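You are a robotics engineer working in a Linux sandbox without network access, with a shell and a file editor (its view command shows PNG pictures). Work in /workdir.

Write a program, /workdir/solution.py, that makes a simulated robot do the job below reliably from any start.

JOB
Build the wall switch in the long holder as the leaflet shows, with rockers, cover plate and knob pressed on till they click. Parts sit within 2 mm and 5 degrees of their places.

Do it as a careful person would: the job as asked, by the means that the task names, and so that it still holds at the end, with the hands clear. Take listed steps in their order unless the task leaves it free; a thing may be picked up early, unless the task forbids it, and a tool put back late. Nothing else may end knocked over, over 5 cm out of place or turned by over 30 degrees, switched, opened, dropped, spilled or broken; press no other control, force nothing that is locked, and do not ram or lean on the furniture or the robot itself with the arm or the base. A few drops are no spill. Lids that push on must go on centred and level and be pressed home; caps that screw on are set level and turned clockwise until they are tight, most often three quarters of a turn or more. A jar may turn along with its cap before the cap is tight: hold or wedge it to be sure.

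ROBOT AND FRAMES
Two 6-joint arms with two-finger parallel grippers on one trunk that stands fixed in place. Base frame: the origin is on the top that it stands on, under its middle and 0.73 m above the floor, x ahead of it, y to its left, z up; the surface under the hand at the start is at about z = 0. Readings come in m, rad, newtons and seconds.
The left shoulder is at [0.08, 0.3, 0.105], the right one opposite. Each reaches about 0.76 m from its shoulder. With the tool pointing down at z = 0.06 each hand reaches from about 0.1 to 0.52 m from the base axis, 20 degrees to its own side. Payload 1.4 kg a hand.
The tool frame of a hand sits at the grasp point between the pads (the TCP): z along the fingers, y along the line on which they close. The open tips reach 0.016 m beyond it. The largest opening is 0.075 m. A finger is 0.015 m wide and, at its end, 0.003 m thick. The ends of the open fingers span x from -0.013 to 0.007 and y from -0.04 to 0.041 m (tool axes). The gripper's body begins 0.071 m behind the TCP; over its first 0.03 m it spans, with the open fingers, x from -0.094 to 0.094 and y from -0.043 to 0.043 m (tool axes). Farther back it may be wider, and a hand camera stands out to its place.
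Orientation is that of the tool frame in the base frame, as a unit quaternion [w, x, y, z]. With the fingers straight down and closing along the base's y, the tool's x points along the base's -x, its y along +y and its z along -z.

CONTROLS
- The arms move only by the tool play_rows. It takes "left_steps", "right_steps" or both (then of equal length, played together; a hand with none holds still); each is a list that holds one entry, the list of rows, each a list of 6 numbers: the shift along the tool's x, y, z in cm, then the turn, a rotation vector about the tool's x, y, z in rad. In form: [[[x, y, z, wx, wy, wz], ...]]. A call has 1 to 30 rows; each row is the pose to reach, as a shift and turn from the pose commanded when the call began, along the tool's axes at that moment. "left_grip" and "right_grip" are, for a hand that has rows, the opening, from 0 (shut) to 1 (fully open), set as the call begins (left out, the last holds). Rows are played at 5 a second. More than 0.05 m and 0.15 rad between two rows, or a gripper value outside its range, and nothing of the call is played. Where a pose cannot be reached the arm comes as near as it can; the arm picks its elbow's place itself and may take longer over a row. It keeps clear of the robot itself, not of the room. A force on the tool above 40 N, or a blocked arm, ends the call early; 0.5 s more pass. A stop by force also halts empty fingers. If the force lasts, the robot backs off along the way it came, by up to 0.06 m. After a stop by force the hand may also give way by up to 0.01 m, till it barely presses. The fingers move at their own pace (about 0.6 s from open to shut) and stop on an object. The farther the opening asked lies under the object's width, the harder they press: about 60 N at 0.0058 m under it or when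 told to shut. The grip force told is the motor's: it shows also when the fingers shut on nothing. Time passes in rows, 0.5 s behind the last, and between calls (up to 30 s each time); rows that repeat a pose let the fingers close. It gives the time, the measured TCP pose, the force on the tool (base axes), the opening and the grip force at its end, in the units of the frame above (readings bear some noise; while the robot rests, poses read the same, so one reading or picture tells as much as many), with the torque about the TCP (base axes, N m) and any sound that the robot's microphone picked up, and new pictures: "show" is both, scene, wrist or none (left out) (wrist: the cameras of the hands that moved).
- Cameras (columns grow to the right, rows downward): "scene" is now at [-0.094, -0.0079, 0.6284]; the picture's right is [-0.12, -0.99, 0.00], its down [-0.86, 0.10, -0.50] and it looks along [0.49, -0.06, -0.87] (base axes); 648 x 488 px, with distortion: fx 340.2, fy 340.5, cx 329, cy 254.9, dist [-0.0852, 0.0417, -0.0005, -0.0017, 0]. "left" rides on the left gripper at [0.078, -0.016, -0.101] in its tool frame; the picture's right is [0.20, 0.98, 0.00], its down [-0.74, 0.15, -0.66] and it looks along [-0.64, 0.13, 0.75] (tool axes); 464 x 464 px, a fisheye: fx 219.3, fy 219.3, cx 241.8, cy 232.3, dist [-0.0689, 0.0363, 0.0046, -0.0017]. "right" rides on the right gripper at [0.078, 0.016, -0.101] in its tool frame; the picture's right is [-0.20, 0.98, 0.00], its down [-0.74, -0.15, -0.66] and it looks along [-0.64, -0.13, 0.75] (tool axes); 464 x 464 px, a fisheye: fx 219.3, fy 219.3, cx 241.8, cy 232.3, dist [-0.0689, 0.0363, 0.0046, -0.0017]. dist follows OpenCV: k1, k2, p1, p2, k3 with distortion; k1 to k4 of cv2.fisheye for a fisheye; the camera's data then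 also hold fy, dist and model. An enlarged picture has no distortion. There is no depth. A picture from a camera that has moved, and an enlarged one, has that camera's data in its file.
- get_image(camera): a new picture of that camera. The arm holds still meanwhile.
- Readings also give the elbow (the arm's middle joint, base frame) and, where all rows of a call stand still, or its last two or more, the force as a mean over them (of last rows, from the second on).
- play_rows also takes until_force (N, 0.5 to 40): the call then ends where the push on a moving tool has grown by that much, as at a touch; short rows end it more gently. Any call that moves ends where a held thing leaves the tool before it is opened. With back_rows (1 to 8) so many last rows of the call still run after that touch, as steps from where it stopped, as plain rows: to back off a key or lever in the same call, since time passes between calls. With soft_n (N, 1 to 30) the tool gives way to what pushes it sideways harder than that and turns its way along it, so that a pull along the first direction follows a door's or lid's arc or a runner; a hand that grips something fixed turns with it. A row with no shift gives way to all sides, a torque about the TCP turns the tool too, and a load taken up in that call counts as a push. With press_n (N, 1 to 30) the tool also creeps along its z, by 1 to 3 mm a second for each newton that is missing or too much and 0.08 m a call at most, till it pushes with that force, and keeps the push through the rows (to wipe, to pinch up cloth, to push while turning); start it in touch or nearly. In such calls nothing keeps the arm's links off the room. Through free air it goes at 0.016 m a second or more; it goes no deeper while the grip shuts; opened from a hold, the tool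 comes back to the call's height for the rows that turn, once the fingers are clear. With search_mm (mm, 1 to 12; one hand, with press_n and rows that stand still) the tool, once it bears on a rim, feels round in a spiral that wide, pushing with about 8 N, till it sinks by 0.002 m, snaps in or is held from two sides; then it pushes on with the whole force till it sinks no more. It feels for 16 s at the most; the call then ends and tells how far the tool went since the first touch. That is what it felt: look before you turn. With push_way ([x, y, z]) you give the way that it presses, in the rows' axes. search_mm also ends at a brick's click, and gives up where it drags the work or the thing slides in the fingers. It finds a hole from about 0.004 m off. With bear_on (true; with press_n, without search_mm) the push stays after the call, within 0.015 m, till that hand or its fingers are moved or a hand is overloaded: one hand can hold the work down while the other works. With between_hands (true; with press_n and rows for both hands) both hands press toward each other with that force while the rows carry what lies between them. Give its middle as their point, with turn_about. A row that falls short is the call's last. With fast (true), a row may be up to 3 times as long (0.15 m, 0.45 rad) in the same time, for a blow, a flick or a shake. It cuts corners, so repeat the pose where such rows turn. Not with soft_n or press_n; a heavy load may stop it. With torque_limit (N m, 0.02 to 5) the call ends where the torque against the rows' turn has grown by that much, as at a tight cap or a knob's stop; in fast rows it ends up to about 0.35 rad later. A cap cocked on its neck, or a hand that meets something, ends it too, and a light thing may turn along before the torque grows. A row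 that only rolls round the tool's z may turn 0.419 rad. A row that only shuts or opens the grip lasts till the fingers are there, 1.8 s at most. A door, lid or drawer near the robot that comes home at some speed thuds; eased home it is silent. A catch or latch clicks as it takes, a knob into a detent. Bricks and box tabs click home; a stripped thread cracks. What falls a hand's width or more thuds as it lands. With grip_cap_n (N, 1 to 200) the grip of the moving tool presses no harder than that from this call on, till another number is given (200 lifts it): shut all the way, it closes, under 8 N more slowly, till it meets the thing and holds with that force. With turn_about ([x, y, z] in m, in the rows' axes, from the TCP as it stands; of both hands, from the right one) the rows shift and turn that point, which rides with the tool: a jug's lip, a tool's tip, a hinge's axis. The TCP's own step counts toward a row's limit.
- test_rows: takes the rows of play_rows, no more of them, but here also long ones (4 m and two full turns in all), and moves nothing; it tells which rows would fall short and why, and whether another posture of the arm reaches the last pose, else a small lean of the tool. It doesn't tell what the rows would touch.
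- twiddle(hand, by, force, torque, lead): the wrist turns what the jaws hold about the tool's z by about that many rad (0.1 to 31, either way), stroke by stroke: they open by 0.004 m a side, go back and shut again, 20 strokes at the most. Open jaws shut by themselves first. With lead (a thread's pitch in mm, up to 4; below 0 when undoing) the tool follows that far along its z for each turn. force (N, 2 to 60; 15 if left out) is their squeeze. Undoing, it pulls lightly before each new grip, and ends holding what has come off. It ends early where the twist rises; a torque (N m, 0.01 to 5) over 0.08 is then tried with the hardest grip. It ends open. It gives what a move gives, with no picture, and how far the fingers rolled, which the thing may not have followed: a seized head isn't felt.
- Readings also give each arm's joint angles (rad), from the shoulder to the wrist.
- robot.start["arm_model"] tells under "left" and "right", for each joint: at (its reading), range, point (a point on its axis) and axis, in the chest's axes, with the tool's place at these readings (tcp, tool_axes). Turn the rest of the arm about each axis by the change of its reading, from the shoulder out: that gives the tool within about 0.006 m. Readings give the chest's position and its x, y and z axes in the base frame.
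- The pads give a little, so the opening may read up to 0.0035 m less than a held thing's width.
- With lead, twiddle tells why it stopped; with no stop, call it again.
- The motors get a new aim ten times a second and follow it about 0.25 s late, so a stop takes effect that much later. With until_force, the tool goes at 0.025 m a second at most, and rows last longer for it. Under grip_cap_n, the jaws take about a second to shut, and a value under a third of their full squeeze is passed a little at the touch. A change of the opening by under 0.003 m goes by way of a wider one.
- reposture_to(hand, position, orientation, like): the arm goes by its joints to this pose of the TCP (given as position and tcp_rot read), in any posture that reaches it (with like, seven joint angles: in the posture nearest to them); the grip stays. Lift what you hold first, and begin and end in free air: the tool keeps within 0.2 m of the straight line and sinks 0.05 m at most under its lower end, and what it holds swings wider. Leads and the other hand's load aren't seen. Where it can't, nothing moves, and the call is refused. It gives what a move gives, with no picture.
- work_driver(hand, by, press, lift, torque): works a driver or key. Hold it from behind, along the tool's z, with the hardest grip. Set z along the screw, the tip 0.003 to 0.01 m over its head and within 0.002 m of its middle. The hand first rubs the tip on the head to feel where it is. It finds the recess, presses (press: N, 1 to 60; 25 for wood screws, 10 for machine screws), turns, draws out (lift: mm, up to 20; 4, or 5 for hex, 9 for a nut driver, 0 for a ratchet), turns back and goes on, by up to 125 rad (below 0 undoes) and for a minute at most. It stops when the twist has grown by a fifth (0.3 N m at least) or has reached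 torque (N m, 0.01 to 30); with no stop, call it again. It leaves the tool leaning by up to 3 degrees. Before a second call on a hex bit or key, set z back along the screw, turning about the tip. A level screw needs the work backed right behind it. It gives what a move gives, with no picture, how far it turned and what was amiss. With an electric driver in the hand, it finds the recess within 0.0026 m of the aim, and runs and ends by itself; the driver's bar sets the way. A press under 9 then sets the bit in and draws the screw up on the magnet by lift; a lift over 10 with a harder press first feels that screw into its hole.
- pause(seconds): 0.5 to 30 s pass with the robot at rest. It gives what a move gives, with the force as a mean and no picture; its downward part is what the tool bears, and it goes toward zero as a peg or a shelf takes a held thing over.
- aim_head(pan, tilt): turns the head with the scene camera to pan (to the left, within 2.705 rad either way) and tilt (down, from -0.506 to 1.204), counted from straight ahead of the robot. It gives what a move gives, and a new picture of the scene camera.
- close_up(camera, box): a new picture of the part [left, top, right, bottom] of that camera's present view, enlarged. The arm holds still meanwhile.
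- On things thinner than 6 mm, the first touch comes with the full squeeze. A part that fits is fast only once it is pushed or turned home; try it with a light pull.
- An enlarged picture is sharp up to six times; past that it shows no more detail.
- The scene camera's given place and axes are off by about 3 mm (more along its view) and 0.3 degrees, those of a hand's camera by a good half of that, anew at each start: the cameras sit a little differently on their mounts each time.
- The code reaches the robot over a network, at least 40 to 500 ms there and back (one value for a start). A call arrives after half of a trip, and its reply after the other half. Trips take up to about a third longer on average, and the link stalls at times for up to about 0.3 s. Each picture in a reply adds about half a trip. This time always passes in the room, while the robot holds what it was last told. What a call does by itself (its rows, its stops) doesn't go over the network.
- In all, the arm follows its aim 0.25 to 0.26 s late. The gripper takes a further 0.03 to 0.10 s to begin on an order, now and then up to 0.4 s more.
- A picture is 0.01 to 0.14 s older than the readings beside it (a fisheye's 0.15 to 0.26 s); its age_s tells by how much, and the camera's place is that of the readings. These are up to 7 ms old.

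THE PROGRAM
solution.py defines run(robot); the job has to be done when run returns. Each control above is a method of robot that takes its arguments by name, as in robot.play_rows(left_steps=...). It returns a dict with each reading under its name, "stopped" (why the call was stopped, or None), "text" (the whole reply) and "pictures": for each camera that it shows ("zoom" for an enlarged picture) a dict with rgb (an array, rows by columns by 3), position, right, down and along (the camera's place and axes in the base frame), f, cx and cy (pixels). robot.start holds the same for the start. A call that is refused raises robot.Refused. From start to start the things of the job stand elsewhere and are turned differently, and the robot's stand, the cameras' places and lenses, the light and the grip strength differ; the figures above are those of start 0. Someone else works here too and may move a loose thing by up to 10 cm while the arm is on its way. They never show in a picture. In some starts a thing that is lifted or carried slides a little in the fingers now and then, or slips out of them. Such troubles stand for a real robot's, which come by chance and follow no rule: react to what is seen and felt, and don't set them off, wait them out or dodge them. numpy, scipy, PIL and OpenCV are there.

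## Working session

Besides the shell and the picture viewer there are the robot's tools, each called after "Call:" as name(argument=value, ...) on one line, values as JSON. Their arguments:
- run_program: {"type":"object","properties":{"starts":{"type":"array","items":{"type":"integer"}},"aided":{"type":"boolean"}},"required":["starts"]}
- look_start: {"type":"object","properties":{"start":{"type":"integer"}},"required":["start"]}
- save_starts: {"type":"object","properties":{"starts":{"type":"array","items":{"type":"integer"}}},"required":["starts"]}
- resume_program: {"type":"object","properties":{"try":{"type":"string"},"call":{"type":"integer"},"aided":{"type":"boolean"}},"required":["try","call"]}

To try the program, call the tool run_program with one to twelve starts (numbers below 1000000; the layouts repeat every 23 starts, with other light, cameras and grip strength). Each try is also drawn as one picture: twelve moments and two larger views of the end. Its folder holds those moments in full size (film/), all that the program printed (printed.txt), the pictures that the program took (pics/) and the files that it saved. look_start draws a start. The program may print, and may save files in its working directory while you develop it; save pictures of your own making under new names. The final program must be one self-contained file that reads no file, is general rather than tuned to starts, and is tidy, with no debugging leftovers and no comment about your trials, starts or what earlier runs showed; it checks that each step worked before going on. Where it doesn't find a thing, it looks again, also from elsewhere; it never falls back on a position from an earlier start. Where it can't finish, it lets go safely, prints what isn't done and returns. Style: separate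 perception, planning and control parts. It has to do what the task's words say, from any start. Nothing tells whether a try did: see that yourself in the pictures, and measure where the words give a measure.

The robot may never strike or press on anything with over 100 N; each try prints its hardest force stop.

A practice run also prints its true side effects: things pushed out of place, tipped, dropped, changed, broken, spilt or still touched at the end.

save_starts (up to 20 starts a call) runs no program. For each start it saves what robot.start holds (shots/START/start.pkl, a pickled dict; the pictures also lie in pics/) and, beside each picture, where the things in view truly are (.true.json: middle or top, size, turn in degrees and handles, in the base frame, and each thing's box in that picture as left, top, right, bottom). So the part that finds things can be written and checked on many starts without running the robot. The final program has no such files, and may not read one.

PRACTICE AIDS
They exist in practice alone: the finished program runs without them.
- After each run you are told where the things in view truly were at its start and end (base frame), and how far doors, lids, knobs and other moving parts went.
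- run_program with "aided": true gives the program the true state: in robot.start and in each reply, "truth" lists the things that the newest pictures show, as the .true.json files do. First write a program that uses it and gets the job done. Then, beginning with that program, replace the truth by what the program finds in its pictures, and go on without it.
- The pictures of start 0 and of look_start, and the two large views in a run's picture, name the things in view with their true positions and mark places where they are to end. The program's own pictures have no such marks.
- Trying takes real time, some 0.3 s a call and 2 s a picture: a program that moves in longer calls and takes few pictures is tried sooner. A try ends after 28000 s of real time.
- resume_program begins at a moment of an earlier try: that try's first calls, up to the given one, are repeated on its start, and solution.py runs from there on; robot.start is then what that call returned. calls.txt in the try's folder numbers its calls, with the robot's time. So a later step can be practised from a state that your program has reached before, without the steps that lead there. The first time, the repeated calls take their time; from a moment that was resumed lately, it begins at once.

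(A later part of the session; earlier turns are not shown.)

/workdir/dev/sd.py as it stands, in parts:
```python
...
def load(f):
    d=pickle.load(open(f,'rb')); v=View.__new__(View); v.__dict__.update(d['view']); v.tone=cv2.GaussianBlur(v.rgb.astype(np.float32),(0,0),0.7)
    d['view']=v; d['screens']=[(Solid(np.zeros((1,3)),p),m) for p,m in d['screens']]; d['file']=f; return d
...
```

```bash
cd /workdir; cat src/70_fitter.py
```

```text
class Builder:
    """Carries out the leaflet's steps and checks each of them."""

    ATTEMPTS = 20
    AROUND = ((0, 0), (0, 1), (0, -1), (-1, 1), (-1, -1), (1, 0))
    FIXED = spread_of(0.01 * MM, 0.01 * MM, 0.01 * DEG, 0.01 * DEG)
    LEVEL = spread_of(2.5 * MM, 0.2 * MM, 0.05 * DEG, 2 * DEG)
    PERCHED = spread_of(3 * MM, 3 * MM, 2 * DEG, 2 * DEG)

    def __init__(self, robot):
        self.rig = Rig(robot)
        self.arms = [Arm(self.rig, side) for side in HANDS]
        self.scout = Scout(self.rig, self.arms)
        self.bench = self.planner = None
        self.resting = set()
        self.upset = set()    # the kinds of which a part may have tipped over

    # Finding things ---------------------------------------------------------------------

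    def survey(self):
        for arm in self.arms:
            arm.move(Planner.drawn_in(arm, raised_to(arm.tool, 0.15), 0.26))
            arm.find_fingers()
        holder = self.scout.find_holder()
        self.bench = Bench(holder, self.scout.find_leaflet(holder))
        self.planner = Planner(self.bench, self.arms)
        self.search()

    def search(self):
        """Looks for the loose parts: from the head, and from the hands for those that it misses."""
        for arm in self.arms:
            self.rest(arm)
        self.scout.scan_from_head(self.bench)
        for bearings, arm in itertools.product(((70, 30), (-10, -50, -90)), self.arms):
            for lookout in self.planner.lookouts(arm, bearings, 0.27) if self.bench.missing else ():
                if self.bench.missing and self.bench.covers(lookout[:3, 3], 0.08):
                    self.wake(arm)
                    self.travel(arm, lookout, opening=WIDEST)
                    self.scout.scan_from_hand(self.bench, arm, self.bench.missing, self.AROUND)

    def look_around(self, arm, kind, point):
        """Looks for an upright part round a point; whether one more was found."""
        self.travel(arm, self.planner.facing(arm, point), opening=WIDEST)
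        return self.scout.scan_from_hand(self.bench, arm, [kind], self.AROUND)

    def hunt(self, kind, point):
        """Looks for a fallen part in ever wider rings: the head finds it and a hand sees how it lies."""
        self.upset.add(kind)
        half = 50 * MM + kind.radius
        for middle in self.scout.squares_round(self.bench, point, 0.1):
            for arm in self.arms:
                self.rest(arm)
            view = self.scout.scene_view(middle, half, 40 * MM)
            guess = find_tumbled(view, kind, middle, half, self.bench.lookalikes(kind), self.scout.screens(view))
            if guess and self.bench.covers(guess.middle):
                arm = min(self.arms, key=lambda arm: abs(np.linalg.norm(guess.middle - arm.linkage.foot) - 0.25))
                self.wake(arm)
                self.travel(arm, self.planner.facing(arm, guess.middle), opening=WIDEST)
                if part := self.scout.examine(self.bench, arm, kind, guess.middle):
                    self.bench.loose.append(part)
                    return

    def locate(self, arm, part):
        """Finds a loose part under the hand again."""
        doubt = np.sqrt(np.trace(arm.error.spread_at(inverse(part.pose) @ arm.tool)[:2, :2]))
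        view = arm.close_up(part.middle, part.kind.radius + 16 * MM + 2 * doubt)
        screens = [(solid.moved(inverse(arm.camera)), -2 * MM * part.perched) for solid in self.bench.assembly]
        pose = arm.sight(view, part.kind.shape, part.pose, self.PERCHED if part.perched else self.LEVEL, screens)
        if pose is None:
            self.bench.loose.remove(part)
            if part.kind.upright in self.upset:
                self.hunt(part.kind.upright, part.middle)
            else:
                self.look_around(arm, part.kind, part.middle)
            raise Setback(f"the {part.kind.name} is not where it was seen")
        part.pose = pose

    def reconsider(self, arm, part):
        """Checks from this side how a part lies that may have tipped over."""
        self.bench.loose.remove(part)
        seen = self.scout.examine(self.bench, arm, part.kind.upright, part.middle) or part
        turn = inverse(part.pose @ part.kind.upright_axes) @ seen.pose @ seen.kind.upright_axes
        alike = min(turn[2, 2], 1 if part.kind.upright.round else abs(turn[1, 1])) > np.cos(12 * DEG)
        self.bench.loose.append(part if alike else seen)
        if not alike:
            raise Setback(f"the {part.kind.name} lies otherwise than it seemed")

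    def sight_assembly(self, arm, view, origin, hiding=()):
        """Corrects a hand's pose by the holder and the parts in it."""
        group = Group((seat.kind.shape, inverse(origin) @ seat.pose, 1.0) for seat in self.bench.filled)
        screens = [(solid.moved(inverse(arm.camera)), 0.7 * MM) for solid in hiding]
        if arm.sight(view, group, origin, self.FIXED, screens, least=0.55) is None:
            raise Setback("the holder cannot be made out from the hand")

    def refine(self, arm, view, seat, hiding=()):
        """Measures where in its play a fitted part sits."""
        others = [solid for other in self.bench.filled[self.bench.filled.index(seat) + 1:]
                  for solid in other.kind.solids(other.pose)]
        screens = arm.screens() + [(solid.moved(inverse(view.pose)), 0.4 * MM) for solid in [*hiding, *others]]
        sureness = sureness_of(0.4 * MM, 0.01 * MM, 0.01 * DEG, 0.4 * MM / seat.kind.radius)
        to_camera = inverse(view.pose)
        fit = fit_shape(view, seat.kind.shape, to_camera @ seat.place, sureness, to_camera @ seat.pose, screens,
                        blurs=(2, 1.5, 1, 1))
        if fit.support > 0.6 and fit.share > 0.35:
            shift = view.pose @ fit.pose @ inverse(seat.pose)
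            for other in self.bench.filled:
                if seat in other.stack:
                    other.pose = shift @ other.pose

    def watch(self, leg, seat, refine=False):
        """How far the held part is from its place, as six numbers in the seat's axes."""
        arm = leg.arm
        self.check_hold(arm)
        view = arm.close_up((arm.tool @ arm.hold)[:3, 3], max(52 * MM, seat.kind.radius + 20 * MM))
        arm.find_hold(view, self.bench.assembly)
        self.sight_assembly(arm, view, seat.place, seat.kind.solids(arm.tool @ arm.hold))
        for lower in seat.base.stack[1:] if refine else ():
            self.refine(arm, view, lower, seat.kind.solids(arm.tool @ arm.hold))
        return offset_of(inverse(seat.place) @ arm.tool @ arm.hold @ inverse(leg.turn))

    # Moving -----------------------------------------------------------------------------

    def travel(self, arm, goal, **options):
        routes = (self.planner.route(arm, goal, margins) for margins in Planner.MARGINS)
        route = next(filter(None, routes), None)
        if route is None:
            raise Setback(f"the {arm.side} arm has no clear way")
        self.resting.discard(arm)
        arm.move(*route, **options)

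    def rest(self, arm):
        if arm not in self.resting:
            self.travel(arm, self.planner.rest_poses[arm])
            self.resting.add(arm)

    def wake(self, arm):
        """Clears the other arm away; the first time, measures this arm's error on the holder."""
        for other in self.arms:
            if other is not arm:
                self.rest(other)
        if not arm.calibrated:
            self.travel(arm, self.planner.facing(arm, self.bench.holder[:3, 3]), opening=WIDEST)
            arm.calibrated = True
            if arm.fingers_support < 0.88:
                arm.find_fingers()
            self.sight_assembly(arm, arm.close_up(self.bench.holder[:3, 3], 0.13), self.bench.holder)

    # Handling ---------------------------------------------------------------------------

    @staticmethod
    def check_hold(arm):
        if not arm.holds():
            raise Setback(f"the {arm.held.name} is not in the fingers")

    def fetch(self, leg):
        """Picks a loose part up."""
        arm, part = leg.arm, leg.part
        self.wake(arm)
        hover = part.kind.size[2] - part.kind.tips_mm * MM + 20 * MM
        try:
            self.travel(arm, self.planner.aloft(arm, part.pose @ leg.grasp), opening=leg.opening, fine=True)
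            if part.kind.upright in self.upset:
                self.reconsider(arm, part)
            self.locate(arm, part)
            arm.move(*steps_between(arm.tool, raised(part.pose @ leg.grasp, hover), 12 * MM, 1.0), fine=True)
            self.locate(arm, part)
            self.grab(leg)
        except Setback:
            part.failed_grasps.append((arm.side, leg.grasp))
            raise
        self.bench.loose.remove(part)
        arm.lift(24 * MM)
        self.check_hold(arm)

    def grab(self, leg):
        """Lowers the open fingers round a part and shuts them."""
        arm, part = leg.arm, leg.part
        for patience in (1, 1, 1.3, 1.7, 2.2):
            arm.move(part.pose @ leg.grasp, fine=True)
            self.locate(arm, part)
            miss = offset_of(inverse(part.pose) @ arm.tool @ inverse(leg.grasp))
            if (np.abs(miss) < patience * np.array([2 * MM, 2 * MM, 1 * MM, 1.5 * DEG, 3 * DEG, 2.5 * DEG])).all():
                break
        else:
            raise Setback(f"the fingers did not get round the {part.kind.name}")
        arm.grip(0)
        arm.held, arm.hold = part.kind, between_pads(inverse(arm.tool) @ part.pose)

    def bring(self, arm, pose):
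        """Carries the held part high over a pose, and sees how it sits in the fingers before it comes down."""
        self.travel(arm, self.planner.aloft(arm, pose @ inverse(arm.hold)))
        self.check_hold(arm)
        with suppress(Setback):
            arm.find_hold(arm.close_up((arm.tool @ arm.hold)[:3, 3], max(52 * MM, arm.held.radius + 25 * MM)))

    def over_seat(self, leg, seat, height, aside=(0, 0)):
        """The tool pose that has the held part at a height over its place."""
        grasp = leg.turn @ inverse(leg.arm.hold)
        slid = np.abs(offset_of(leg.grasp @ leg.arm.hold))
        if slid[2] > 4.5 * MM or slid[4] > 12 * DEG or leg.arm.slack(raised(seat.place @ grasp, height)) < 0:
            raise Setback(f"the {seat.kind.name} has shifted too far in the fingers")
        return seat.place @ flat(*aside, height) @ grasp

    def line_up(self, leg, seat, aside):
        """Brings the held part to rest just above what guides it."""
        height = (seat.kind.entry_mm + 3) * MM
        turn = min(1.5 * DEG, 0.45 * MM / seat.kind.radius)
        for patience in (1, 1.2, 1.5, 1.8, 2.2, 2.6, 3.5):
            leg.arm.move(self.over_seat(leg, seat, height, aside), fine=True)
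            miss = self.watch(leg, seat) - (*aside, height, 0, 0, 0)
            if (np.abs(miss) < patience * np.array([0.6 * MM, 0.6 * MM, 2 * MM, DEG, DEG, turn])).all():
                return
        raise Setback(f"the {seat.kind.name} could not be lined up")

    def push_home(self, leg, seat, clicks):
        """Lowers the lined-up part, and presses harder only once it is nearly home; whether it went in."""
        arm, kind = leg.arm, seat.kind
        for force, seconds, near in ((4, 1.6 + kind.entry_mm / 9, 1.8 * MM), (10, 1.6, 3 * MM), (20, 2, 3.4 * MM)):
            arm.press(force, seconds)
            if kind.clicks and self.rig.clicks > clicks:
                return True
            miss = self.watch(leg, seat)
            height = miss[2] + np.abs(miss[3:5]) @ kind.size[1::-1] / 2
            if not kind.clicks and height < near:
                return True
            if height > min(kind.entry_mm - 1, 7) * MM:
                over_rim = miss[2] - kind.entry_mm * MM
                if not kind.clicks and not kind.large and 0.8 * MM < over_rim < 4 * MM:
                    arm.lower_hold(0.7 * over_rim)
                return False
        return kind.clicks and height < 0.8 * MM

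    def insert(self, leg, seat):
        """Takes the held part to its seat and fits it."""
        arm, hover, clicks = leg.arm, (seat.kind.entry_mm + 22) * MM, self.rig.clicks
        self.bring(arm, raised(seat.place, hover) @ leg.turn)
        arm.move(self.over_seat(leg, seat, hover), fine=True)
        for aside in np.array([(0, 0), (0, 0), (-0.8, 0), (0.8, 0), (0, 0.7), (0, -0.7)]) * MM:
            self.watch(leg, seat, refine=True)
            self.line_up(leg, seat, aside)
            if self.push_home(leg, seat, clicks):
                return
            arm.lift(12 * MM + (raised(seat.place, seat.kind.entry_mm * MM) - arm.tool @ arm.hold)[2, 3])
        raise Setback(f"the {seat.kind.name} did not go in")

    @staticmethod
    def let_go(arm):
        arm.held = arm.hold = None
        arm.grip(min(WIDEST, arm.opening + 12 * MM))
        arm.lift(30 * MM)

    def inspect(self, arm, seat):
        """How far from its place a hand's camera shows a seat's part, as six numbers."""
        view = arm.close_up(seat.place[:3, 3], max(60 * MM, seat.kind.radius + 20 * MM))
        self.sight_assembly(arm, view, seat.place, seat.kind.solids(seat.place))
        screens = arm.screens() + [(solid.moved(inverse(view.pose)), 0.0) for solid in self.bench.assembly]
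        fit = seek_shape(view, seat.kind.shape, inverse(view.pose) @ seat.place,
                         sureness_of(0.5 * MM, 3 * MM, 3 * DEG, 1.5 * DEG), 6 * MM, screens, slop=0.3 * MM)
        if fit.support < 0.6:
            raise Setback(f"no {seat.kind.name} is seen in its place")
        return offset_of(inverse(seat.place) @ view.pose @ fit.pose)

    def check_seat(self, arm, seat):
        """Looks at a seat from a few heights; how far from its place its part sits, or None if none is seen."""
        misses = []
        for _ in range(3):
            with suppress(Setback):
                misses.append(self.inspect(arm, seat))
                if is_home(misses[-1]):
                    break
            arm.lift(15 * MM)
        return misses[-1] if misses else None

    def confirm(self, arm, seat):
        """Checks, with the hand clear, that a part has stayed where it was pressed; a click holds it there."""
        miss = self.check_seat(arm, seat)
        if miss is not None and is_home(miss):
            seat.pose = seat.place @ flat(*np.clip(miss[:2], -0.4 * MM, 0.4 * MM))
        elif miss is not None and not seat.kind.clicks:
            self.bench.loose.append(Sighting(seat.kind, nudged(seat.place, miss), 1.0))
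            raise Setback(f"the {seat.kind.name} sits askew")
        elif miss is None and self.look_around(arm, seat.kind, seat.place[:3, 3]):
            raise Setback(f"the {seat.kind.name} has come out again")
        else:
            seat.pose = seat.place

    def set_down(self, arm, place):
        """Stands the held part on the bench."""
        kind = arm.held
        self.bring(arm, place)
        arm.move(raised(place, 20 * MM) @ inverse(arm.hold))
        arm.move(raised(place, 6 * MM) @ inverse(arm.hold))
        arm.press(4, 2.4)
        pose = arm.tool @ arm.hold
        self.bench.note([Sighting(kind, flat(*pose[:2, 3], 0, yaw_of(pose)), 1.0)])
        self.let_go(arm)

    def recover(self):
        """After a setback: stands a part that is still held on the bench, or looks for one that has slipped out."""
        for arm in self.arms:
            if arm.holds():
                with suppress(Setback):
                    arm.lift(20 * MM)
                self.set_down(arm, self.planner.parking_for(arm))
            elif arm.held:
                kind, point = arm.held.upright, arm.tool[:3, 3]
                self.let_go(arm)
                self.hunt(kind, point)

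    # The job ----------------------------------------------------------------------------

    def advance(self, seat):
        """Does the next errand toward filling a seat."""
        leg = self.planner.next_leg(seat)
        if leg is None:
            self.search()
            leg = self.planner.next_leg(seat)
        if leg is None:
            self.hunt(seat.kind, seat.place[:3, 3])
            raise Setback(f"no {seat.kind.name} was found within reach")
        self.fetch(leg)
        arm = leg.arm
        if leg.spot is not None:
            self.set_down(arm, leg.spot)
        elif arm.held.righted:
            arm.held, arm.hold = arm.held.righted, arm.hold @ arm.held.righted_axes
            self.set_down(arm, self.planner.parking_for(arm))
        else:
            self.insert(leg, seat)
            self.let_go(arm)
            self.confirm(arm, seat)

    def fill(self, seat):
        for _ in range(self.ATTEMPTS):
            try:
                self.recover()
                self.advance(seat)
            except (Setback, ValueError, cv2.error) as setback:
                print(f"{seat.kind.name}: {setback}")
            if seat.pose is not None:
                return
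        raise Setback(f"the {seat.kind.name} could not be fitted")

    def build(self):
        self.survey()
        for seat in self.bench.empty:
            self.fill(seat)

    def finish(self):
        """Leaves the hands empty and clear of the work."""
        for _ in range(3):
            with suppress(Setback):
                self.recover()
        for arm in self.arms if self.planner else ():
            with suppress(Setback):
                if arm.holds():
                    arm.press(3, 5)
                    self.let_go(arm)
                self.rest(arm)


def run(robot):
    builder = Builder(robot)
    try:
        builder.build()
    except Setback as setback:
        print(f"Stopped: {setback}.")
    finally:
        builder.finish()
    left = builder.bench.empty if builder.bench else leaflet_steps(None)[1:]
    print("Not fitted: " + ", ".join(seat.kind.name for seat in left) if left else "The wall switch is built.")
```

```bash
cd /workdir; sed -n 52,80p src/57_plan.py; cat dev/t26.py dev/tum.py dev/p_drop.py dev/hooks.py
```

```text
    RELAY_TILTS = np.array(list(itertools.product((0, 12, -12, 22, -22, 32, -32, 42),
                                                  (0, 7, -7, 13, -13, 20, -20)))) * DEG
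    RELAY_COST = 3.5
    LEANS = (-35 * DEG, 45 * DEG)    # beyond these the fingers' backs or the camera would meet the bench
    POLE = [limb(np.array([0.005, 0, -0.04]), np.array([0.005, 0, -0.02]), 0.06),
            limb(np.array([0.005, 0, 0]), np.array([-0.17, 0, 0.6]), 0.03),
            Solid(box_corners((-0.036, -0.036, 0), (0.036, 0.036, 0.115)))]
    FLOOR = Solid(box_corners((-2, -2, -1), (2, 2, -6 * MM)))

    def __init__(self, bench, arms):
        self.bench, self.arms = bench, arms
        feet = [arm.linkage.foot * (1, 1, 0) for arm in arms]
        self.stand = [*self.POLE, *(Solid(foot + box_corners((-0.037, -0.104, -0.01), (0.037, 0.104, 0.071)))
                                    for foot in feet)]
        self.body = Obstacles(self.stand)
        self.rest_poses, self.resting = {}, {}
        for arm in arms:
            self.rest_poses[arm] = self.rest_pose(arm)
            self.resting[arm] = arm.limbs(arm.linkage.angles_for(self.rest_poses[arm]), 0.05)

    def obstacles(self, arm, without=(), also=()):
        others = [solid for other, solids in self.resting.items() if other is not arm for solid in solids]
        return Obstacles([*self.bench.solids(without), *others, *also])

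    def gaps(self, arm, tool, opening, obstacles, load=()):
        """How far a hand with its load and forearm stays from its own upper arm, the stand and the obstacles."""
        angles = arm.linkage.angles_for(tool)
        if angles is None:
            return -np.ones(3)
exec(open('/workdir/dev/tum.py').read())
def work(f):
    d=tload(f); v,k,b=d['view'],d['kind'],d['bench']; tc=inverse(v.pose)
    known=[t for t in b.filled+b.loose if apart(t.pose,rigid(shift=d['point']))<1.5*d['half']+t.kind.radius]
    grp=Group((t.kind.shape,t.pose,1.0) for t in known) if known else None
    if d['cam']=='hand' and b.seats[0] in known:
        O=b.holder; g2=Group((t.kind.shape,inverse(O)@t.pose,1.0) for t in b.filled)
        ft=seek_shape(v,g2,tc@O,sureness_of(.004,.003,.015,.015),.01,d['screens'])
        if ft.support>.55: v.pose=O@inverse(ft.pose); tc=inverse(v.pose)
    kt=trace(v,grp,tc) if grp else None; obs=Obstacles([Solid(box_corners((-2,-2,-1),(2,2,0))),*(grp.solids if grp else ())])
    c=k.shape.solids[0].corners; core=np.vstack([s*c+(1-s)*c.mean(0) for s in (.25,.5,.75)]); out=[]
    G=[p for s,p in sorted(tumbled_guesses(v,k,d['point'],d['half']),key=lambda g:-g[0]) if k.tint.fits(colour_at(v,carry(p,core)),.15)]
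    for i,p in enumerate(G[:250]):
        blur=max(1.5,(3 if k.large else 1.5)*MM*v.focal[0]/np.linalg.norm(p[:3,3]))
        fit=fit_shape(v,k.shape,p,TUMBLED,screens=d['screens'],blurs=np.geomspace(blur,.9,9))
        if fit.support<.62 or fit.share<.5: continue
        tr=trace(v,k.shape,fit.pose,d['screens']); sc=v.focal[0]*MM/np.linalg.norm(fit.pose[:3,3]); W=v.pose@fit.pose
        near=np.where(np.abs(tr.normals@kt.normals.T)>.9,cdist(tr.pixels,kt.pixels),1e3).min(1)/sc if kt and len(kt.index) else np.full(len(tr.index),99.)
        crowd=np.maximum(1-cdist(tr.pixels,tr.pixels)/(2*sc),0).sum(1); s=as_it_lies(v,k,fit,d['screens'])
        cols=v.lookup(v.tone,v.pixels(carry(fit.pose,core))[None])[0]+4
        out.append(dict(rank=i,sup=fit.support,w=2*np.sqrt(tr.weights)/crowd,h=edge_hits(v,tr,fit.pose),near=near,cols=cols,merit=s.merit,tilt=tilt_of(s.pose)/DEG,W=W,pose=fit.pose,
            true=is_true(d,carry(W,k.size*UP/2)),pen=-1000*obs.clearance(balls_of(carry(W,np.vstack([core,c])),0)),stance=stances(k).index(s.kind)))
    return dict(file=f,name=d['name'],cam=d['cam'],kind=k.name,T=d['T'],out=out)
from multiprocessing import Pool
old={r['file']:r for r in pickle.load(open('/workdir/dev/t26.pkl','rb'))} if os.path.exists('/workdir/dev/t26.pkl') else {}
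R=list(old.values())+Pool(2).map(work,[f for f in TUM if f not in old],1); pickle.dump(R,open('/workdir/dev/t26.pkl','wb')); print(len(R))
"""data set of fallen-part searches"""
exec(open('/workdir/dev/sd.py').read())
import os,time
class Up(pickle.Unpickler):
    def persistent_load(s,i): return None if i=='spy' else eval(i[1:])
TUM=sorted(glob.glob('/workdir/runs/02?_*/tum/*.pkl'))
def tload(f):
    d=load(f); run=f[:f.index('/tum/')]; n=int(f[-7:-4]); d['kind']=k=KINDS[d['kind']]
    m=max(x for x in (int(os.path.basename(s)[:-4]) for s in glob.glob(run+'/state/*.pkl')) if x<n)
    d['bench']=b=Up(open(f'{run}/state/{m}.pkl','rb')).load().bench
    keep=[p for p in b.loose if p.kind.upright is not k]+[Sighting(stances(KINDS[a])[s],P,1) for a,s,P in d['others'] if a==k.name and not any(np.allclose(P,x.pose,atol=.002) for x in b.filled)]
    b.loose=keep; d['cam']='hand' if d['view'].width<500 else 'head'; v=d['view']
    T=[t for t in d['truth'] if t['name']==k.name and not any(o.kind.upright is k and np.linalg.norm(carry(o.pose,o.kind.size*UP/2)-t['centre'])<(.0085 if o in b.filled else .02) for o in b.filled+b.loose)]
    d['T']=[t for t in T if np.linalg.norm(np.cross(unit(d['point']-v.pose[:3,3]),t['centre']-v.pose[:3,3]))<1.2*d['half']-k.radius*.7]; d['allT']=T
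    d['name']=f[14:17]+'_'+f[23:-4].replace('/tum','')
    return d
def is_true(d,mid):
    e=d['view'].pose[:3,3]; return any(np.linalg.norm(np.cross(unit(mid-e),t['centre']-e))<.014 for t in d['allT'])
# practice harness: a normal build in which the fingers are opened mid-carry now and then
def _bring(b,arm,pose,f=Builder.bring):
    if 'rng' not in G:
        G['rng']=r=np.random.default_rng(int(abs(b.arms[0].mount[0,3])*1e7)+int(OPT.get('seed',0)))
        G['drops']={1,r.choice([2,3,4]),5,r.choice([6,7,8]),r.choice([9,10,11]),12,13}; G['drops']={d for d in G['drops'] if r.random()<float(OPT.get('p',.7))}
    i=b.bench.seats.index(b.bench.empty[0])
    if i in G['drops'] and pose[2,3]>0.02:
        G['drops'].discard(i); goal=b.planner.aloft(arm,pose@inverse(arm.hold))
        route=next(filter(None,(b.planner.route(arm,goal,m) for m in Planner.MARGINS))); b.resting.discard(arm)
        d=G['rng'].uniform(0.0,0.13); k=min(range(len(route)-1),key=lambda k:abs(apart(route[k],goal)-d))
        arm.move(*route[:k],route[k]@rigid(G['rng'].normal(0,.08,3),np.r_[G['rng'].normal(0,.006,2),0])); log('== DROP',arm.held.name,'%.0f'%(1000*apart(route[k],goal)))
        arm.move(*route[k+1:],opening=arm.opening+0.012); arm.grip(0); raise Setback('dropped')
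    return f(b,arm,pose)
Builder.bring=_bring
Builder.ATTEMPTS=12
# debugging hooks, exec'd at the end of the program's namespace
import pickle, time, os, functools, traceback
np.set_printoptions(precision=2, suppress=True, linewidth=220)
STD=('clock','left_','right_','chest','head','left joints','right joints')
G={}
def o6(T):
    o=offset_of(T) if np.ndim(T)==2 else T; return np.r_[o[:3]*1000,o[3:]/DEG]
def log(*a): print(G['S'].n,G['S'].last['clock'],*a,file=G['log'],flush=True)
class Spy:
    def __init__(s,robot):
        s._r=robot; s.start=robot.start; s.Refused=robot.Refused; s.n=0; s.last=robot.start; s.truth={}; s.rec=open('rec.pkl','wb'); os.makedirs('dbg',exist_ok=True); s.f=open('calls.log','w')
    def __getattr__(s,name):
        if name.startswith('__'): raise AttributeError(name)
        def call(**kw):
            try: r=getattr(s._r,name)(**kw)
            finally: s.n+=1
            if 'left_position' in r: s.last=r
            if r.get('truth'): s.truth=r['truth']
            extra=[l for l in r['text'].split('\n') if not l.startswith(STD)] if name not in('close_up','get_image') else []
            a={k:(f"{len(v[0])}x{np.round(v[0][-1],2).tolist()}" if k.endswith('steps') else np.round(v,2).tolist() if not isinstance(v,str) else v) for k,v in kw.items()}
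            h='left' if 'left_steps' in kw else 'right' if 'right_steps' in kw else None
            print(s.n,s.last['clock'],name,a,(r[h+'_position'],r[h+'_wrist_force'],r[h+'_grip_width'],r[h+'_joint angles']) if h and name=='play_rows' else '',extra,file=s.f,flush=True)
            if (extra or r.get('stopped')) and name=='play_rows': log('   #',r.get('stopped') or '',' | '.join(extra)[:200])
            return r
        return call
def draw(view,shape,pose,screens,img):
    t=trace(view,shape,pose,screens)
    if len(t.index):
        for p,b in zip(t.pixels,match_edges(view,t,1.0)[1]): cv2.circle(img,(int(round(p[0]*8)),int(round(p[1]*8))),6,(0,255,0) if b>0.5 else (255,0,255),-1,cv2.LINE_AA,3)
    return img
def dump(view): cv2.imwrite(f"dbg/{G['S'].n:03d}.jpg",cv2.putText(view.dbg.copy(),str(G['S'].n),(3,14),0,.5,(255,255,0))[...,::-1],[1,80])
def canvas(view):
    if not hasattr(view,'dbg'): view.dbg=view.rgb.copy()
    return view.dbg
NAMES={id(k.shape):k.name for k in (HOLDER,FRAME,BODY,DIMMER,SLIDER,RED_ROCKER,COVER,KNOB)}; NAMES[id(LEAFLET)]='leaflet'
_seek=seek_shape
def seek_shape(view,shape,exp,sure,reach,screens=(),*a,**k):
    f=_seek(view,shape,exp,sure,reach,screens,*a,**k); G.setdefault('sup',[]).append(round(f.support,2)); G['fit']=f; G['view']=view
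    draw(view,shape,f.pose,screens,canvas(view)); dump(view)
    what=[(NAMES.get(id(m[0])),m[1]) for m in shape.members] if isinstance(shape,Group) else NAMES.get(id(shape),'fingers')
    pickle.dump(dict(n=G['S'].n,tag=G.get('tag'),what=what,exp=exp,sure=sure,reach=reach,screens=[(s.planes.astype('f4'),m) for s,m in screens],a=a,pose=f.pose,info=f.information,support=f.support,cam=view.pose,
        read={k:v for k,v in G['S'].last.items() if k.startswith(('left_','right_'))}),G['S'].rec); G['S'].rec.flush()
    return f
_find=find_parts
def find_parts(view,kinds,*a,**k):
    t=time.process_time(); r=_find(view,kinds,*a,**k); canvas(view)
    for p in r: draw(view,p.kind.shape,inverse(view.pose)@p.pose,(),view.dbg)
    dump(view); log('   find',[brief(p) for p in r][:6]); return r
_tum=find_tumbled
def find_tumbled(view,kind,point,half,others=(),screens=()):
    t=time.process_time(); r=_tum(view,kind,point,half,others,screens); canvas(view); os.makedirs('tum',exist_ok=True)
    pickle.dump(dict(view={k:v for k,v in view.__dict__.items() if k not in('tone','dbg')},kind=kind.name,point=point,half=half,others=[(o.kind.name,stances(o.kind.upright).index(o.kind),o.pose) for o in others],screens=[(s.planes,m) for s,m in screens],truth=G['S'].truth),open(f"tum/{G['S'].n:03d}.pkl",'wb'))
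    if r: draw(view,r.kind.shape,inverse(view.pose)@r.pose,(),view.dbg)
    dump(view)
    if r or view.width<500: log('   tumbled','hand' if view.width<500 else 'head',r and brief(r),r and 'merit %.0f'%r.merit,'%.0fs'%(time.process_time()-t))
    return r
def st(k): return ('','/side','/inv','/end')[stances(k.upright).index(k)]
def brief(p): return f"{p.kind.name.split()[-1] if 'rocker' not in p.kind.name else p.kind.upright.name[:3]}{st(p.kind)} {p.pose[0,3]*1000:.0f},{p.pose[1,3]*1000:.0f}{',%.0f'%(yaw_of(p.pose)/DEG) if p.kind.righted else ''}{' z%.0f t%.0f'%(p.pose[2,3]*1000,tilt_of(p.pose)/DEG) if p.perched else ''} {p.support:.2f}"
def sups(): return G.pop('sup',[])
def hook(cls,name,after=None,before=None):
    if not hasattr(cls,name): return
    f=getattr(cls,name)
    def g(s,*a,**k):
        if before: before(s,*a,**k)
        old=G.get('tag'); G['tag']=name
        try: r=f(s,*a,**k)
        except Setback as e:
            if not getattr(e,'told',0): log('!! SETBACK in',name,':',e,sups()); e.told=1
            raise
        finally: G['tag']=old
        if after: after(s,r,*a,**k)
        return r
    setattr(cls,name,g)
def legtext(l): return 'None' if l is None else f"{l.arm.side} {brief(l.part)} turn {yaw_of(l.grasp)/DEG:.0f} lean {np.arcsin(-l.grasp[2,0])/DEG:.0f} cant {np.arcsin(l.grasp[2,1])/DEG:.0f} open {l.opening*1000:.0f} cost {l.cost:.1f}"+(f" RELAY {o6(l.spot)[[0,1,5]].round()}" if l.spot is not None else '')
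class Pk(pickle.Pickler):
    def persistent_id(s,o):
        if isinstance(o,Spy): return 'spy'
        if isinstance(o,Kind): return 'Kstances(%s)[%d]'%(next(n for n,v in globals().items() if v is o.upright),stances(o.upright).index(o))
        if isinstance(o,type) and globals().get(o.__name__) is o and o.__module__==Spy.__module__: return 'K'+o.__name__
class Up(pickle.Unpickler):
    def persistent_load(s,i): return G['S'] if i=='spy' else eval(i[1:])
def save(b):
    os.makedirs('state',exist_ok=True)
    for v in b.rig.lenses.values(): v.__dict__.pop('dbg',None)
    keep={k:(v.rgb,v.tone) for k,v in b.rig.lenses.items()}
    for v in b.rig.lenses.values(): v.rgb=v.tone=None
    r=b.rig.readings; b.rig.readings=None
    try: Pk(open(f"state/{G['S'].n}.pkl",'wb')).dump(b)
    finally:
        b.rig.readings=r
        for k,v in b.rig.lenses.items(): v.rgb,v.tone=keep[k]
def truth_of(kind,near):
    T=[t for t in G['S'].truth if t['name']==kind.name]
    return min(((t['centre'],t['yaw'],t['tilt']) for t in T),key=lambda t:np.linalg.norm(t[0]-near[:3,3]),default='')
err=lambda a:o6(a.error.offset(a.angles)).round(1)
hook(Arm,'find_fingers',lambda s,r:log('fingers',s.side,r,s.mount[:3,3]*1000,sups()))
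hook(Scout,'find_holder',lambda s,r:log('holder',o6(r)[[0,1,5]]))
hook(Scout,'find_leaflet',lambda s,r,h:log('leaflet',o6(inverse(h)@r)[[0,1,5]],sups()))
hook(Scout,'scan_from_head',lambda s,r,b,*a:log('HEAD SCAN',len(b.loose),[brief(p) for p in b.loose],'missing',[k.name for k in b.missing]))
hook(Builder,'search',lambda s,r,*a:log('SEARCHED',len(s.bench.loose),'missing',[k.name for k in s.bench.missing]))
hook(Builder,'fill',before=lambda s,seat:(log('==',s.bench.seats.index(seat),seat.kind.name),save(s)))
hook(Builder,'recover',before=lambda s:save(s))
hook(Planner,'next_leg',lambda s,r,seat:log('LEG',legtext(r),'%.1fs'%(time.process_time()-G['t'])),lambda *a:G.update(t=time.process_time()))
hook(Planner,'rest_pose',lambda s,r,a:log('rest',a.side,r[:3,3]))
hook(Builder,'wake',lambda s,r,a:G.get('sup') and log('wake',a.side,'err',err(a),sups()))
hook(Builder,'locate',lambda s,r,a,p,*_:log('  locate',sups(),'miss',o6(inverse(p.pose)@a.tool@inverse(G['leg'].grasp)).round(1),'moved',o6(inverse(G['p0'])@p.pose)[[0,1,5]].round(1),'jump',o6(inverse(G['t0'])@a.tool).round(1)),lambda s,a,p,*_:G.update(t0=a.tool,p0=p.pose))
hook(Builder,'fetch',lambda s,r,l:log('  got',round(l.arm.opening*1000,1),'hold',o6(l.grasp@l.arm.hold).round(1),'err',err(l.arm)),lambda s,l:G.update(leg=l))
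hook(Builder,'watch',lambda s,r,l,seat,**k:log('  watch',G['tag'],sups(),'miss',o6(r).round(1),'hold',o6(l.grasp@l.arm.hold).round(1),'jump',o6(inverse(G['t0'])@l.arm.tool).round(1),'Fz',l.arm.reading('wrist_force')[2]),lambda s,l,seat,**k:G.update(t0=l.arm.tool))
hook(Builder,'push_home',lambda s,r,l,seat,*_:log('  PUSH',seat.kind.name,r))
hook(Builder,'inspect',lambda s,r,a,seat:log('  CONFIRM' if r is not None else '  UNSEEN',seat.kind.name,sups(),o6(r).round(1) if r is not None else '',truth_of(seat.kind,seat.place)))
hook(Builder,'confirm')
hook(Builder,'hunt',lambda s,r,k,p:log('HUNTED',[brief(q) for q in s.bench.loose if q.kind.upright is k][-1:],'truth',[(t['centre'],t['yaw'],t['tilt']) for t in G['S'].truth if t['name']==k.name]))
hook(Planner,'parking_for',lambda s,r,a:log('  park',st(a.held),o6(r).round(),'lean %.0f'%(lean_of(r@inverse(a.hold))/DEG)))
hook(Builder,'bring',lambda s,r,a,p:log('  bring',sups(),'hold',o6(G['leg'].grasp@a.hold).round(1) if 'leg' in G else ''))
for _n in ('line_up','insert','set_down','advance','survey','finish','grab','look_around','reconsider'): hook(Builder,_n)
hook(Builder,'set_down',lambda s,r,*a:log('  set down',sups()))
def _route(s,arm,goal,margin,_r=Planner.route):
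    t=time.process_time(); r=_r(s,arm,goal,margin); t=time.process_time()-t
    if r is None or t>1: log('   route',arm.side,goal[:3,3],margin,r and len(r),'%.1fs'%t)
    return r
Planner.route=_route
_run=run
def run(robot):
    G['S']=S=Spy(robot); G['log']=open('log.txt','w'); t=time.time()
    if 'state' in OPT:
        S.n=int(os.path.basename(OPT['state'])[:-4]); old=Up(open(OPT['state'],'rb')).load(); old.rig.readings=S.start
        Builder.__init__=lambda s,r:s.__dict__.update(old.__dict__); Builder.survey=lambda s:None
    if 'patch' in OPT: exec(open(OPT['patch']).read(),globals())
    try: _run(S)
    except BaseException: log('CRASH',traceback.format_exc()); raise
    log('END real %.0f cpu %.0f'%(time.time()-t,time.process_time()))
```

```bash
cd /workdir; export OMP_NUM_THREADS=1 OPENBLAS_NUM_THREADS=1; cat dev/sd.py; cat > dev/t27.py <<'E'
import pickle,numpy as np,collections
np.set_printoptions(precision=2,suppress=True,linewidth=200)
R=pickle.load(open('/workdir/dev/t26.pkl','rb'))
print(collections.Counter((r['cam'],r['kind'],bool(r['T'])) for r in R))
def nov(o,th=1.5):
    n=np.clip((o['near']-th+.5),0,1)
    return float(o['w']@np.where(o['h']>.5,n*(2*o['h']-1),2*o['h']-1))-min(o['tilt'],15)
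def col(o):
    c=np.median(o['cols'],0); return np.array([np.log(c[0]/c[1]),np.log(c[0]/c[2]),c[1]])
def d(o): return '-'*10 if o is None else f"r{o['rank']:3d} s{o['sup']:.2f} m{o['merit']:4.0f} n{nov(o):4.0f} pen{o['pen']:4.0f} {col(o)[0]:.2f},{col(o)[1]:.2f},{col(o)[2]:.0f}"
if __name__=='__main__':
  for r in sorted(R,key=lambda r:(r['kind'],r['cam'])):
    t=max((o for o in r['out'] if o['true']),key=nov,default=None); f=max((o for o in r['out'] if not o['true']),key=nov,default=None)
    if r['T'] or (f and nov(f)>15): print(r['name'],r['cam'],r['kind'][:12],len(r['T']),'T',d(t),'| F',d(f) if f and nov(f)>0 else '')
E
python dev/t27.py
```

```text
"""stance data set"""
import glob,pickle,sys
src='\n\n'.join(open(f).read() for f in sorted(glob.glob('/workdir/src/*.py'))); exec(src)
KINDS={k.name:k for k in (FRAME,BODY,DIMMER,SLIDER,RED_ROCKER,WHITE_ROCKER,COVER,KNOB)}
def load(f):
    d=pickle.load(open(f,'rb')); v=View.__new__(View); v.__dict__.update(d['view']); v.tone=cv2.GaussianBlur(v.rgb.astype(np.float32),(0,0),0.7)
    d['view']=v; d['screens']=[(Solid(np.zeros((1,3)),p),m) for p,m in d['screens']]; d['file']=f; return d
FILES=sorted(glob.glob('/workdir/runs/02?_*/data/*.pkl'))
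def sheet(ims,cols,path='/workdir/dev/m.png',size=None):
    h,w=size or ims[0].shape[:2]; ims=[cv2.resize(i,(w,h),interpolation=cv2.INTER_AREA) for i in ims]; ims+=[np.zeros_like(ims[0])]*(-len(ims)%cols)
    cv2.imwrite(path,np.vstack([np.hstack(ims[i:i+cols]) for i in range(0,len(ims),cols)])[...,::-1])
def draw(view,shape,pose,screens,img):
    t=trace(view,shape,pose,screens)
    if len(t.index):
        for p,b in zip(t.pixels,match_edges(view,t,1.0)[1]): cv2.circle(img,(int(round(p[0]*8)),int(round(p[1]*8))),6,(0,255,0) if b>0.5 else (255,0,255),-1,cv2.LINE_AA,3)
    return img
def crop(view,kind,pose,text,screens=()):
    im=draw(view,kind.shape,pose,screens,view.rgb.copy()); m=carry(pose,kind.size*UP/2); c=view.pixels(m); n=int(2.6*max(kind.radius,.018)*view.focal[0]/m[2])
    im=cv2.resize(cv2.getRectSubPix(im,(n,n),tuple(map(float,c))),(190,190),interpolation=cv2.INTER_AREA)
    return cv2.putText(im,text,(2,12),0,.4,(255,255,0))
Counter({('hand', 'dimmer module', False): 69, ('head', 'dimmer module', False): 36, ('hand', 'switch body', True): 20, ('hand', 'switch body', False): 18, ('hand', 'switch frame', True): 12, ('head', 'switch body', True): 9, ('head', 'switch frame', True): 6, ('head', 'switch body', False): 6, ('head', 'contact slider', False): 4, ('hand', 'contact slider', False): 3, ('hand', 'cover plate', True): 3, ('hand', 'dimmer module', True): 2, ('hand', 'contact slider', True): 2, ('hand', 'dimmer knob', True): 2, ('head', 'switch frame', False): 1, ('head', 'contact slider', True): 1, ('head', 'cover plate', True): 1, ('head', 'dimmer knob', True): 1})
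021_3/296 hand contact slid 1 T r 50 s0.96 m 177 n 179 pen   2 0.17,0.51,105 | F 
021_3/298 hand contact slid 1 T r 44 s0.98 m 168 n 169 pen   1 -0.09,0.18,133 | F 
021_3/294 head contact slid 1 T r 91 s0.86 m 113 n 115 pen   0 0.02,0.06,119 | F 
021_3/401 hand cover plate 1 T r 11 s0.85 m 399 n 320 pen  -5 0.02,0.08,156 | F r 20 s0.67 m 160 n 127 pen  -2 0.02,0.07,162
021_3/403 hand cover plate 1 T r  9 s0.89 m 440 n 402 pen   0 0.03,0.10,195 | F r 81 s0.67 m  24 n  24 pen -50 0.01,0.12,168
021_3/426 hand cover plate 1 T r 15 s0.92 m 489 n 491 pen   2 0.01,0.05,154 | F 
021_3/399 head cover plate 1 T r 60 s0.77 m 324 n 249 pen  -3 -0.03,-0.05,161 | F r212 s0.67 m 214 n 141 pen   1 -0.01,-0.03,161
021_3/464 hand dimmer knob 1 T r 10 s0.92 m 106 n  92 pen  -1 -0.05,-0.02,92 | F 
021_3/466 hand dimmer knob 1 T r  7 s0.97 m  97 n  79 pen  -1 -0.05,-0.05,73 | F 
021_3/462 head dimmer knob 1 T r  1 s1.00 m  94 n  94 pen   1 -0.05,-0.06,123 | F 
021_0/222 hand dimmer modul 0 T ---------- | F r 30 s0.87 m  41 n  41 pen -37 0.05,0.16,96
021_0/234 hand dimmer modul 0 T ---------- | F r166 s0.70 m  18 n  16 pen -12 -0.16,0.05,163
021_3/202 hand dimmer modul 1 T r162 s0.98 m 159 n 161 pen  -4 0.06,0.41,166 | F r148 s0.64 m  26 n  26 pen  -0 0.07,0.42,165
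021_3/204 hand dimmer modul 1 T r 60 s0.98 m 159 n 160 pen  -3 0.07,0.41,163 | F r146 s0.65 m  25 n  23 pen   6 0.07,0.41,165
021_4/245 hand dimmer modul 0 T ---------- | F r205 s0.76 m  53 n  53 pen -14 0.11,0.28,58
021_49/240 hand dimmer modul 0 T ---------- | F r 41 s0.76 m  43 n  43 pen -30 -0.13,-0.13,111
021_52/218 hand dimmer modul 0 T ---------- | F r 74 s0.77 m  28 n  28 pen -41 -0.01,0.05,99
021_6/178 hand dimmer modul 0 T ---------- | F r 56 s0.85 m 103 n  56 pen   5 0.02,0.04,177
021_6/267 hand dimmer modul 0 T ---------- | F r169 s0.87 m  71 n  55 pen   6 0.02,0.04,191
021_3/112 hand switch body 1 T r 60 s0.90 m 216 n 173 pen   0 -0.31,-0.69,61 | F 
021_3/114 hand switch body 1 T r 32 s0.98 m 238 n 208 pen  -0 -0.43,-0.91,47 | F 
021_3/144 hand switch body 1 T r 83 s1.00 m 251 n 253 pen  -4 -0.40,-0.85,56 | F r118 s0.77 m   2 n   2 pen -36 -0.28,-0.15,103
021_3/164 hand switch body 1 T r 68 s0.94 m 232 n 233 pen   3 -0.38,-0.82,68 | F r 17 s0.88 m  28 n  28 pen  -8 -0.37,-0.82,54
021_49/109 hand switch body 1 T r119 s0.86 m 161 n  91 pen   6 -0.30,-0.69,45 | F 
021_49/111 hand switch body 1 T r105 s0.76 m 120 n  60 pen   4 -0.17,-0.47,54 | F 
021_49/128 hand switch body 1 T r167 s0.74 m 101 n 101 pen   6 -0.23,-0.54,84 | F r136 s0.62 m  13 n  13 pen -38 -0.23,-0.24,91
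021_49/159 hand switch body 1 T r 94 s0.71 m  92 n 100 pen  -1 -0.30,-0.70,86 | F 
021_5/098 hand switch body 1 T r141 s0.67 m  77 n  76 pen   1 -0.29,-0.70,101 | F 
021_5/100 hand switch body 1 T ---------- | F 
021_5/120 hand switch body 1 T r 45 s0.97 m  93 n  91 pen   6 -0.28,-0.68,103 | F r205 s0.70 m  51 n  17 pen   3 0.01,0.02,79
021_5/123 hand switch body 1 T r195 s0.80 m  29 n  16 pen   6 -0.24,-0.62,104 | F r 34 s0.94 m 103 n   8 pen  -9 0.01,-0.00,87
021_5/140 hand switch body 1 T r 32 s0.78 m 113 n 110 pen   1 -0.22,-0.58,130 | F r 55 s0.88 m  67 n   0 pen  -6 0.01,-0.00,103
021_5/143 hand switch body 1 T r133 s1.00 m  68 n  37 pen  -3 -0.17,-0.47,128 | F r 75 s0.84 m 128 n  17 pen  -2 0.00,-0.00,93
021_5/150 hand switch body 1 T r 30 s0.82 m 122 n 119 pen   1 -0.23,-0.58,127 | F r220 s0.79 m  56 n  26 pen  -8 0.01,0.05,150
021_5/153 hand switch body 1 T r123 s0.96 m  61 n  29 pen  -1 -0.17,-0.47,130 | F r 89 s0.86 m 133 n  24 pen  -2 0.01,-0.01,93
021_5/156 hand switch body 0 T r210 s0.70 m   4 n -34 pen  -7 -0.12,-0.40,40 | F r 77 s0.72 m  19 n  19 pen  -6 0.00,0.05,74
021_52/125 hand switch body 1 T r 88 s0.91 m 156 n 153 pen  -1 -0.26,-0.62,53 | F 
021_52/127 hand switch body 1 T r 40 s0.95 m 160 n 160 pen  -2 -0.29,-0.71,55 | F 
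021_52/147 hand switch body 1 T r 34 s1.00 m 254 n 255 pen   0 -0.29,-0.68,70 | F r160 s0.77 m   2 n   2 pen  -8 -0.24,-0.10,114
021_52/173 hand switch body 1 T r 72 s0.98 m 250 n 250 pen  -2 -0.36,-0.86,41 | F r 88 s0.87 m  19 n  15 pen -38 0.00,0.08,144
021_3/110 head switch body 1 T r 51 s0.89 m 161 n 117 pen   5 -0.24,-0.63,90 | F 
021_49/107 head switch body 1 T r246 s0.84 m 112 n  80 pen   5 -0.44,-0.87,60 | F 
021_5/094 head switch body 1 T r223 s0.80 m  82 n  59 pen   6 -0.38,-0.84,100 | F r 25 s0.63 m  29 n   4 pen   3 0.02,0.01,110
021_5/096 head switch body 1 T r151 s0.78 m  99 n  46 pen   4 -0.37,-0.83,100 | F r115 s0.69 m  66 n  63 pen  12 -0.30,-0.66,63
021_5/116 head switch body 1 T r226 s0.82 m  86 n  61 pen   6 -0.38,-0.85,100 | F r161 s0.73 m  29 n   8 pen  13 0.02,0.06,120
021_5/118 head switch body 1 T r145 s0.78 m 100 n  48 pen   4 -0.38,-0.84,100 | F r126 s0.72 m  67 n  64 pen  11 -0.30,-0.67,63
021_5/138 head switch body 1 T r167 s0.78 m 101 n  49 pen   5 -0.37,-0.83,100 | F r191 s0.70 m  75 n  43 pen   4 -0.20,-0.45,54
021_5/148 head switch body 1 T r191 s0.79 m  77 n  54 pen   6 -0.37,-0.84,100 | F r207 s0.73 m  72 n  41 pen   6 -0.22,-0.47,53
021_52/123 head switch body 1 T r217 s0.98 m 159 n 157 pen  -5 -0.45,-0.91,59 | F r160 s0.72 m  65 n  11 pen   6 -0.01,-0.03,78
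021_0/049 hand switch frame 1 T ---------- | F 
021_0/051 hand switch frame 1 T ---------- | F 
021_3/041 hand switch frame 1 T r 14 s0.98 m 813 n 814 pen  -0 -0.04,-0.09,59 | F 
021_3/043 hand switch frame 1 T r  6 s0.99 m 861 n 862 pen   0 -0.04,-0.10,55 | F r 61 s0.66 m 281 n 281 pen   0 -0.04,-0.08,66
021_3/060 hand switch frame 1 T r  6 s0.98 m 826 n 824 pen  -6 -0.03,-0.06,63 | F r 38 s0.66 m 259 n 257 pen  -6 -0.06,-0.09,78
021_3/062 hand switch frame 1 T r 28 s0.98 m 800 n 799 pen  -6 -0.03,-0.06,53 | F r 62 s0.66 m 266 n 265 pen  -7 -0.04,-0.07,59
021_49/044 hand switch frame 1 T r 16 s0.97 m 751 n 738 pen  -7 0.01,0.02,63 | F r 27 s0.67 m 254 n 244 pen  -6 -0.05,0.00,70
021_49/046 hand switch frame 1 T r 11 s0.97 m 765 n 760 pen  -6 0.01,0.03,61 | F r 42 s0.70 m 316 n 310 pen  -6 -0.11,-0.02,72
021_5/048 hand switch frame 1 T r  9 s0.97 m 872 n 871 pen  -7 0.01,0.00,95 | F r118 s0.64 m 250 n 250 pen  -8 -0.02,-0.01,98
021_5/050 hand switch frame 1 T r 46 s0.98 m 794 n 788 pen  -6 0.01,-0.01,87 | F 
021_52/060 hand switch frame 1 T r 23 s0.98 m 866 n 646 pen  -0 0.01,0.02,63 | F r 67 s0.68 m 321 n 149 pen   0 0.01,0.01,73
021_52/062 hand switch frame 1 T r 10 s0.81 m 462 n 432 pen  -1 0.01,0.02,52 | F 
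021_0/047 head switch frame 1 T r 17 s0.99 m 842 n 843 pen  -1 0.06,0.11,89 | F r 68 s0.65 m 304 n 306 pen   2 0.07,0.12,98
021_3/039 head switch frame 1 T r  9 s0.98 m 950 n 950 pen   2 -0.08,-0.18,67 | F r 79 s0.65 m 312 n 313 pen   6 -0.09,-0.18,75
021_3/058 head switch frame 1 T r 18 s0.97 m 811 n 777 pen  -1 -0.07,-0.12,84 | F r103 s0.76 m 416 n 384 pen  -1 -0.07,-0.13,81
021_49/042 head switch frame 1 T r  2 s0.94 m 728 n 665 pen  -3 -0.03,-0.03,82 | F 
021_5/046 head switch frame 1 T r 26 s0.97 m 826 n 709 pen  -1 0.02,-0.00,87 | F r 32 s0.69 m 368 n 229 pen  -1 0.02,0.00,93
021_52/058 head switch frame 1 T r 16 s0.98 m 764 n 618 pen  -4 -0.00,-0.00,68 | F r 51 s0.73 m 373 n 249 pen   2 -0.01,0.01,74
```

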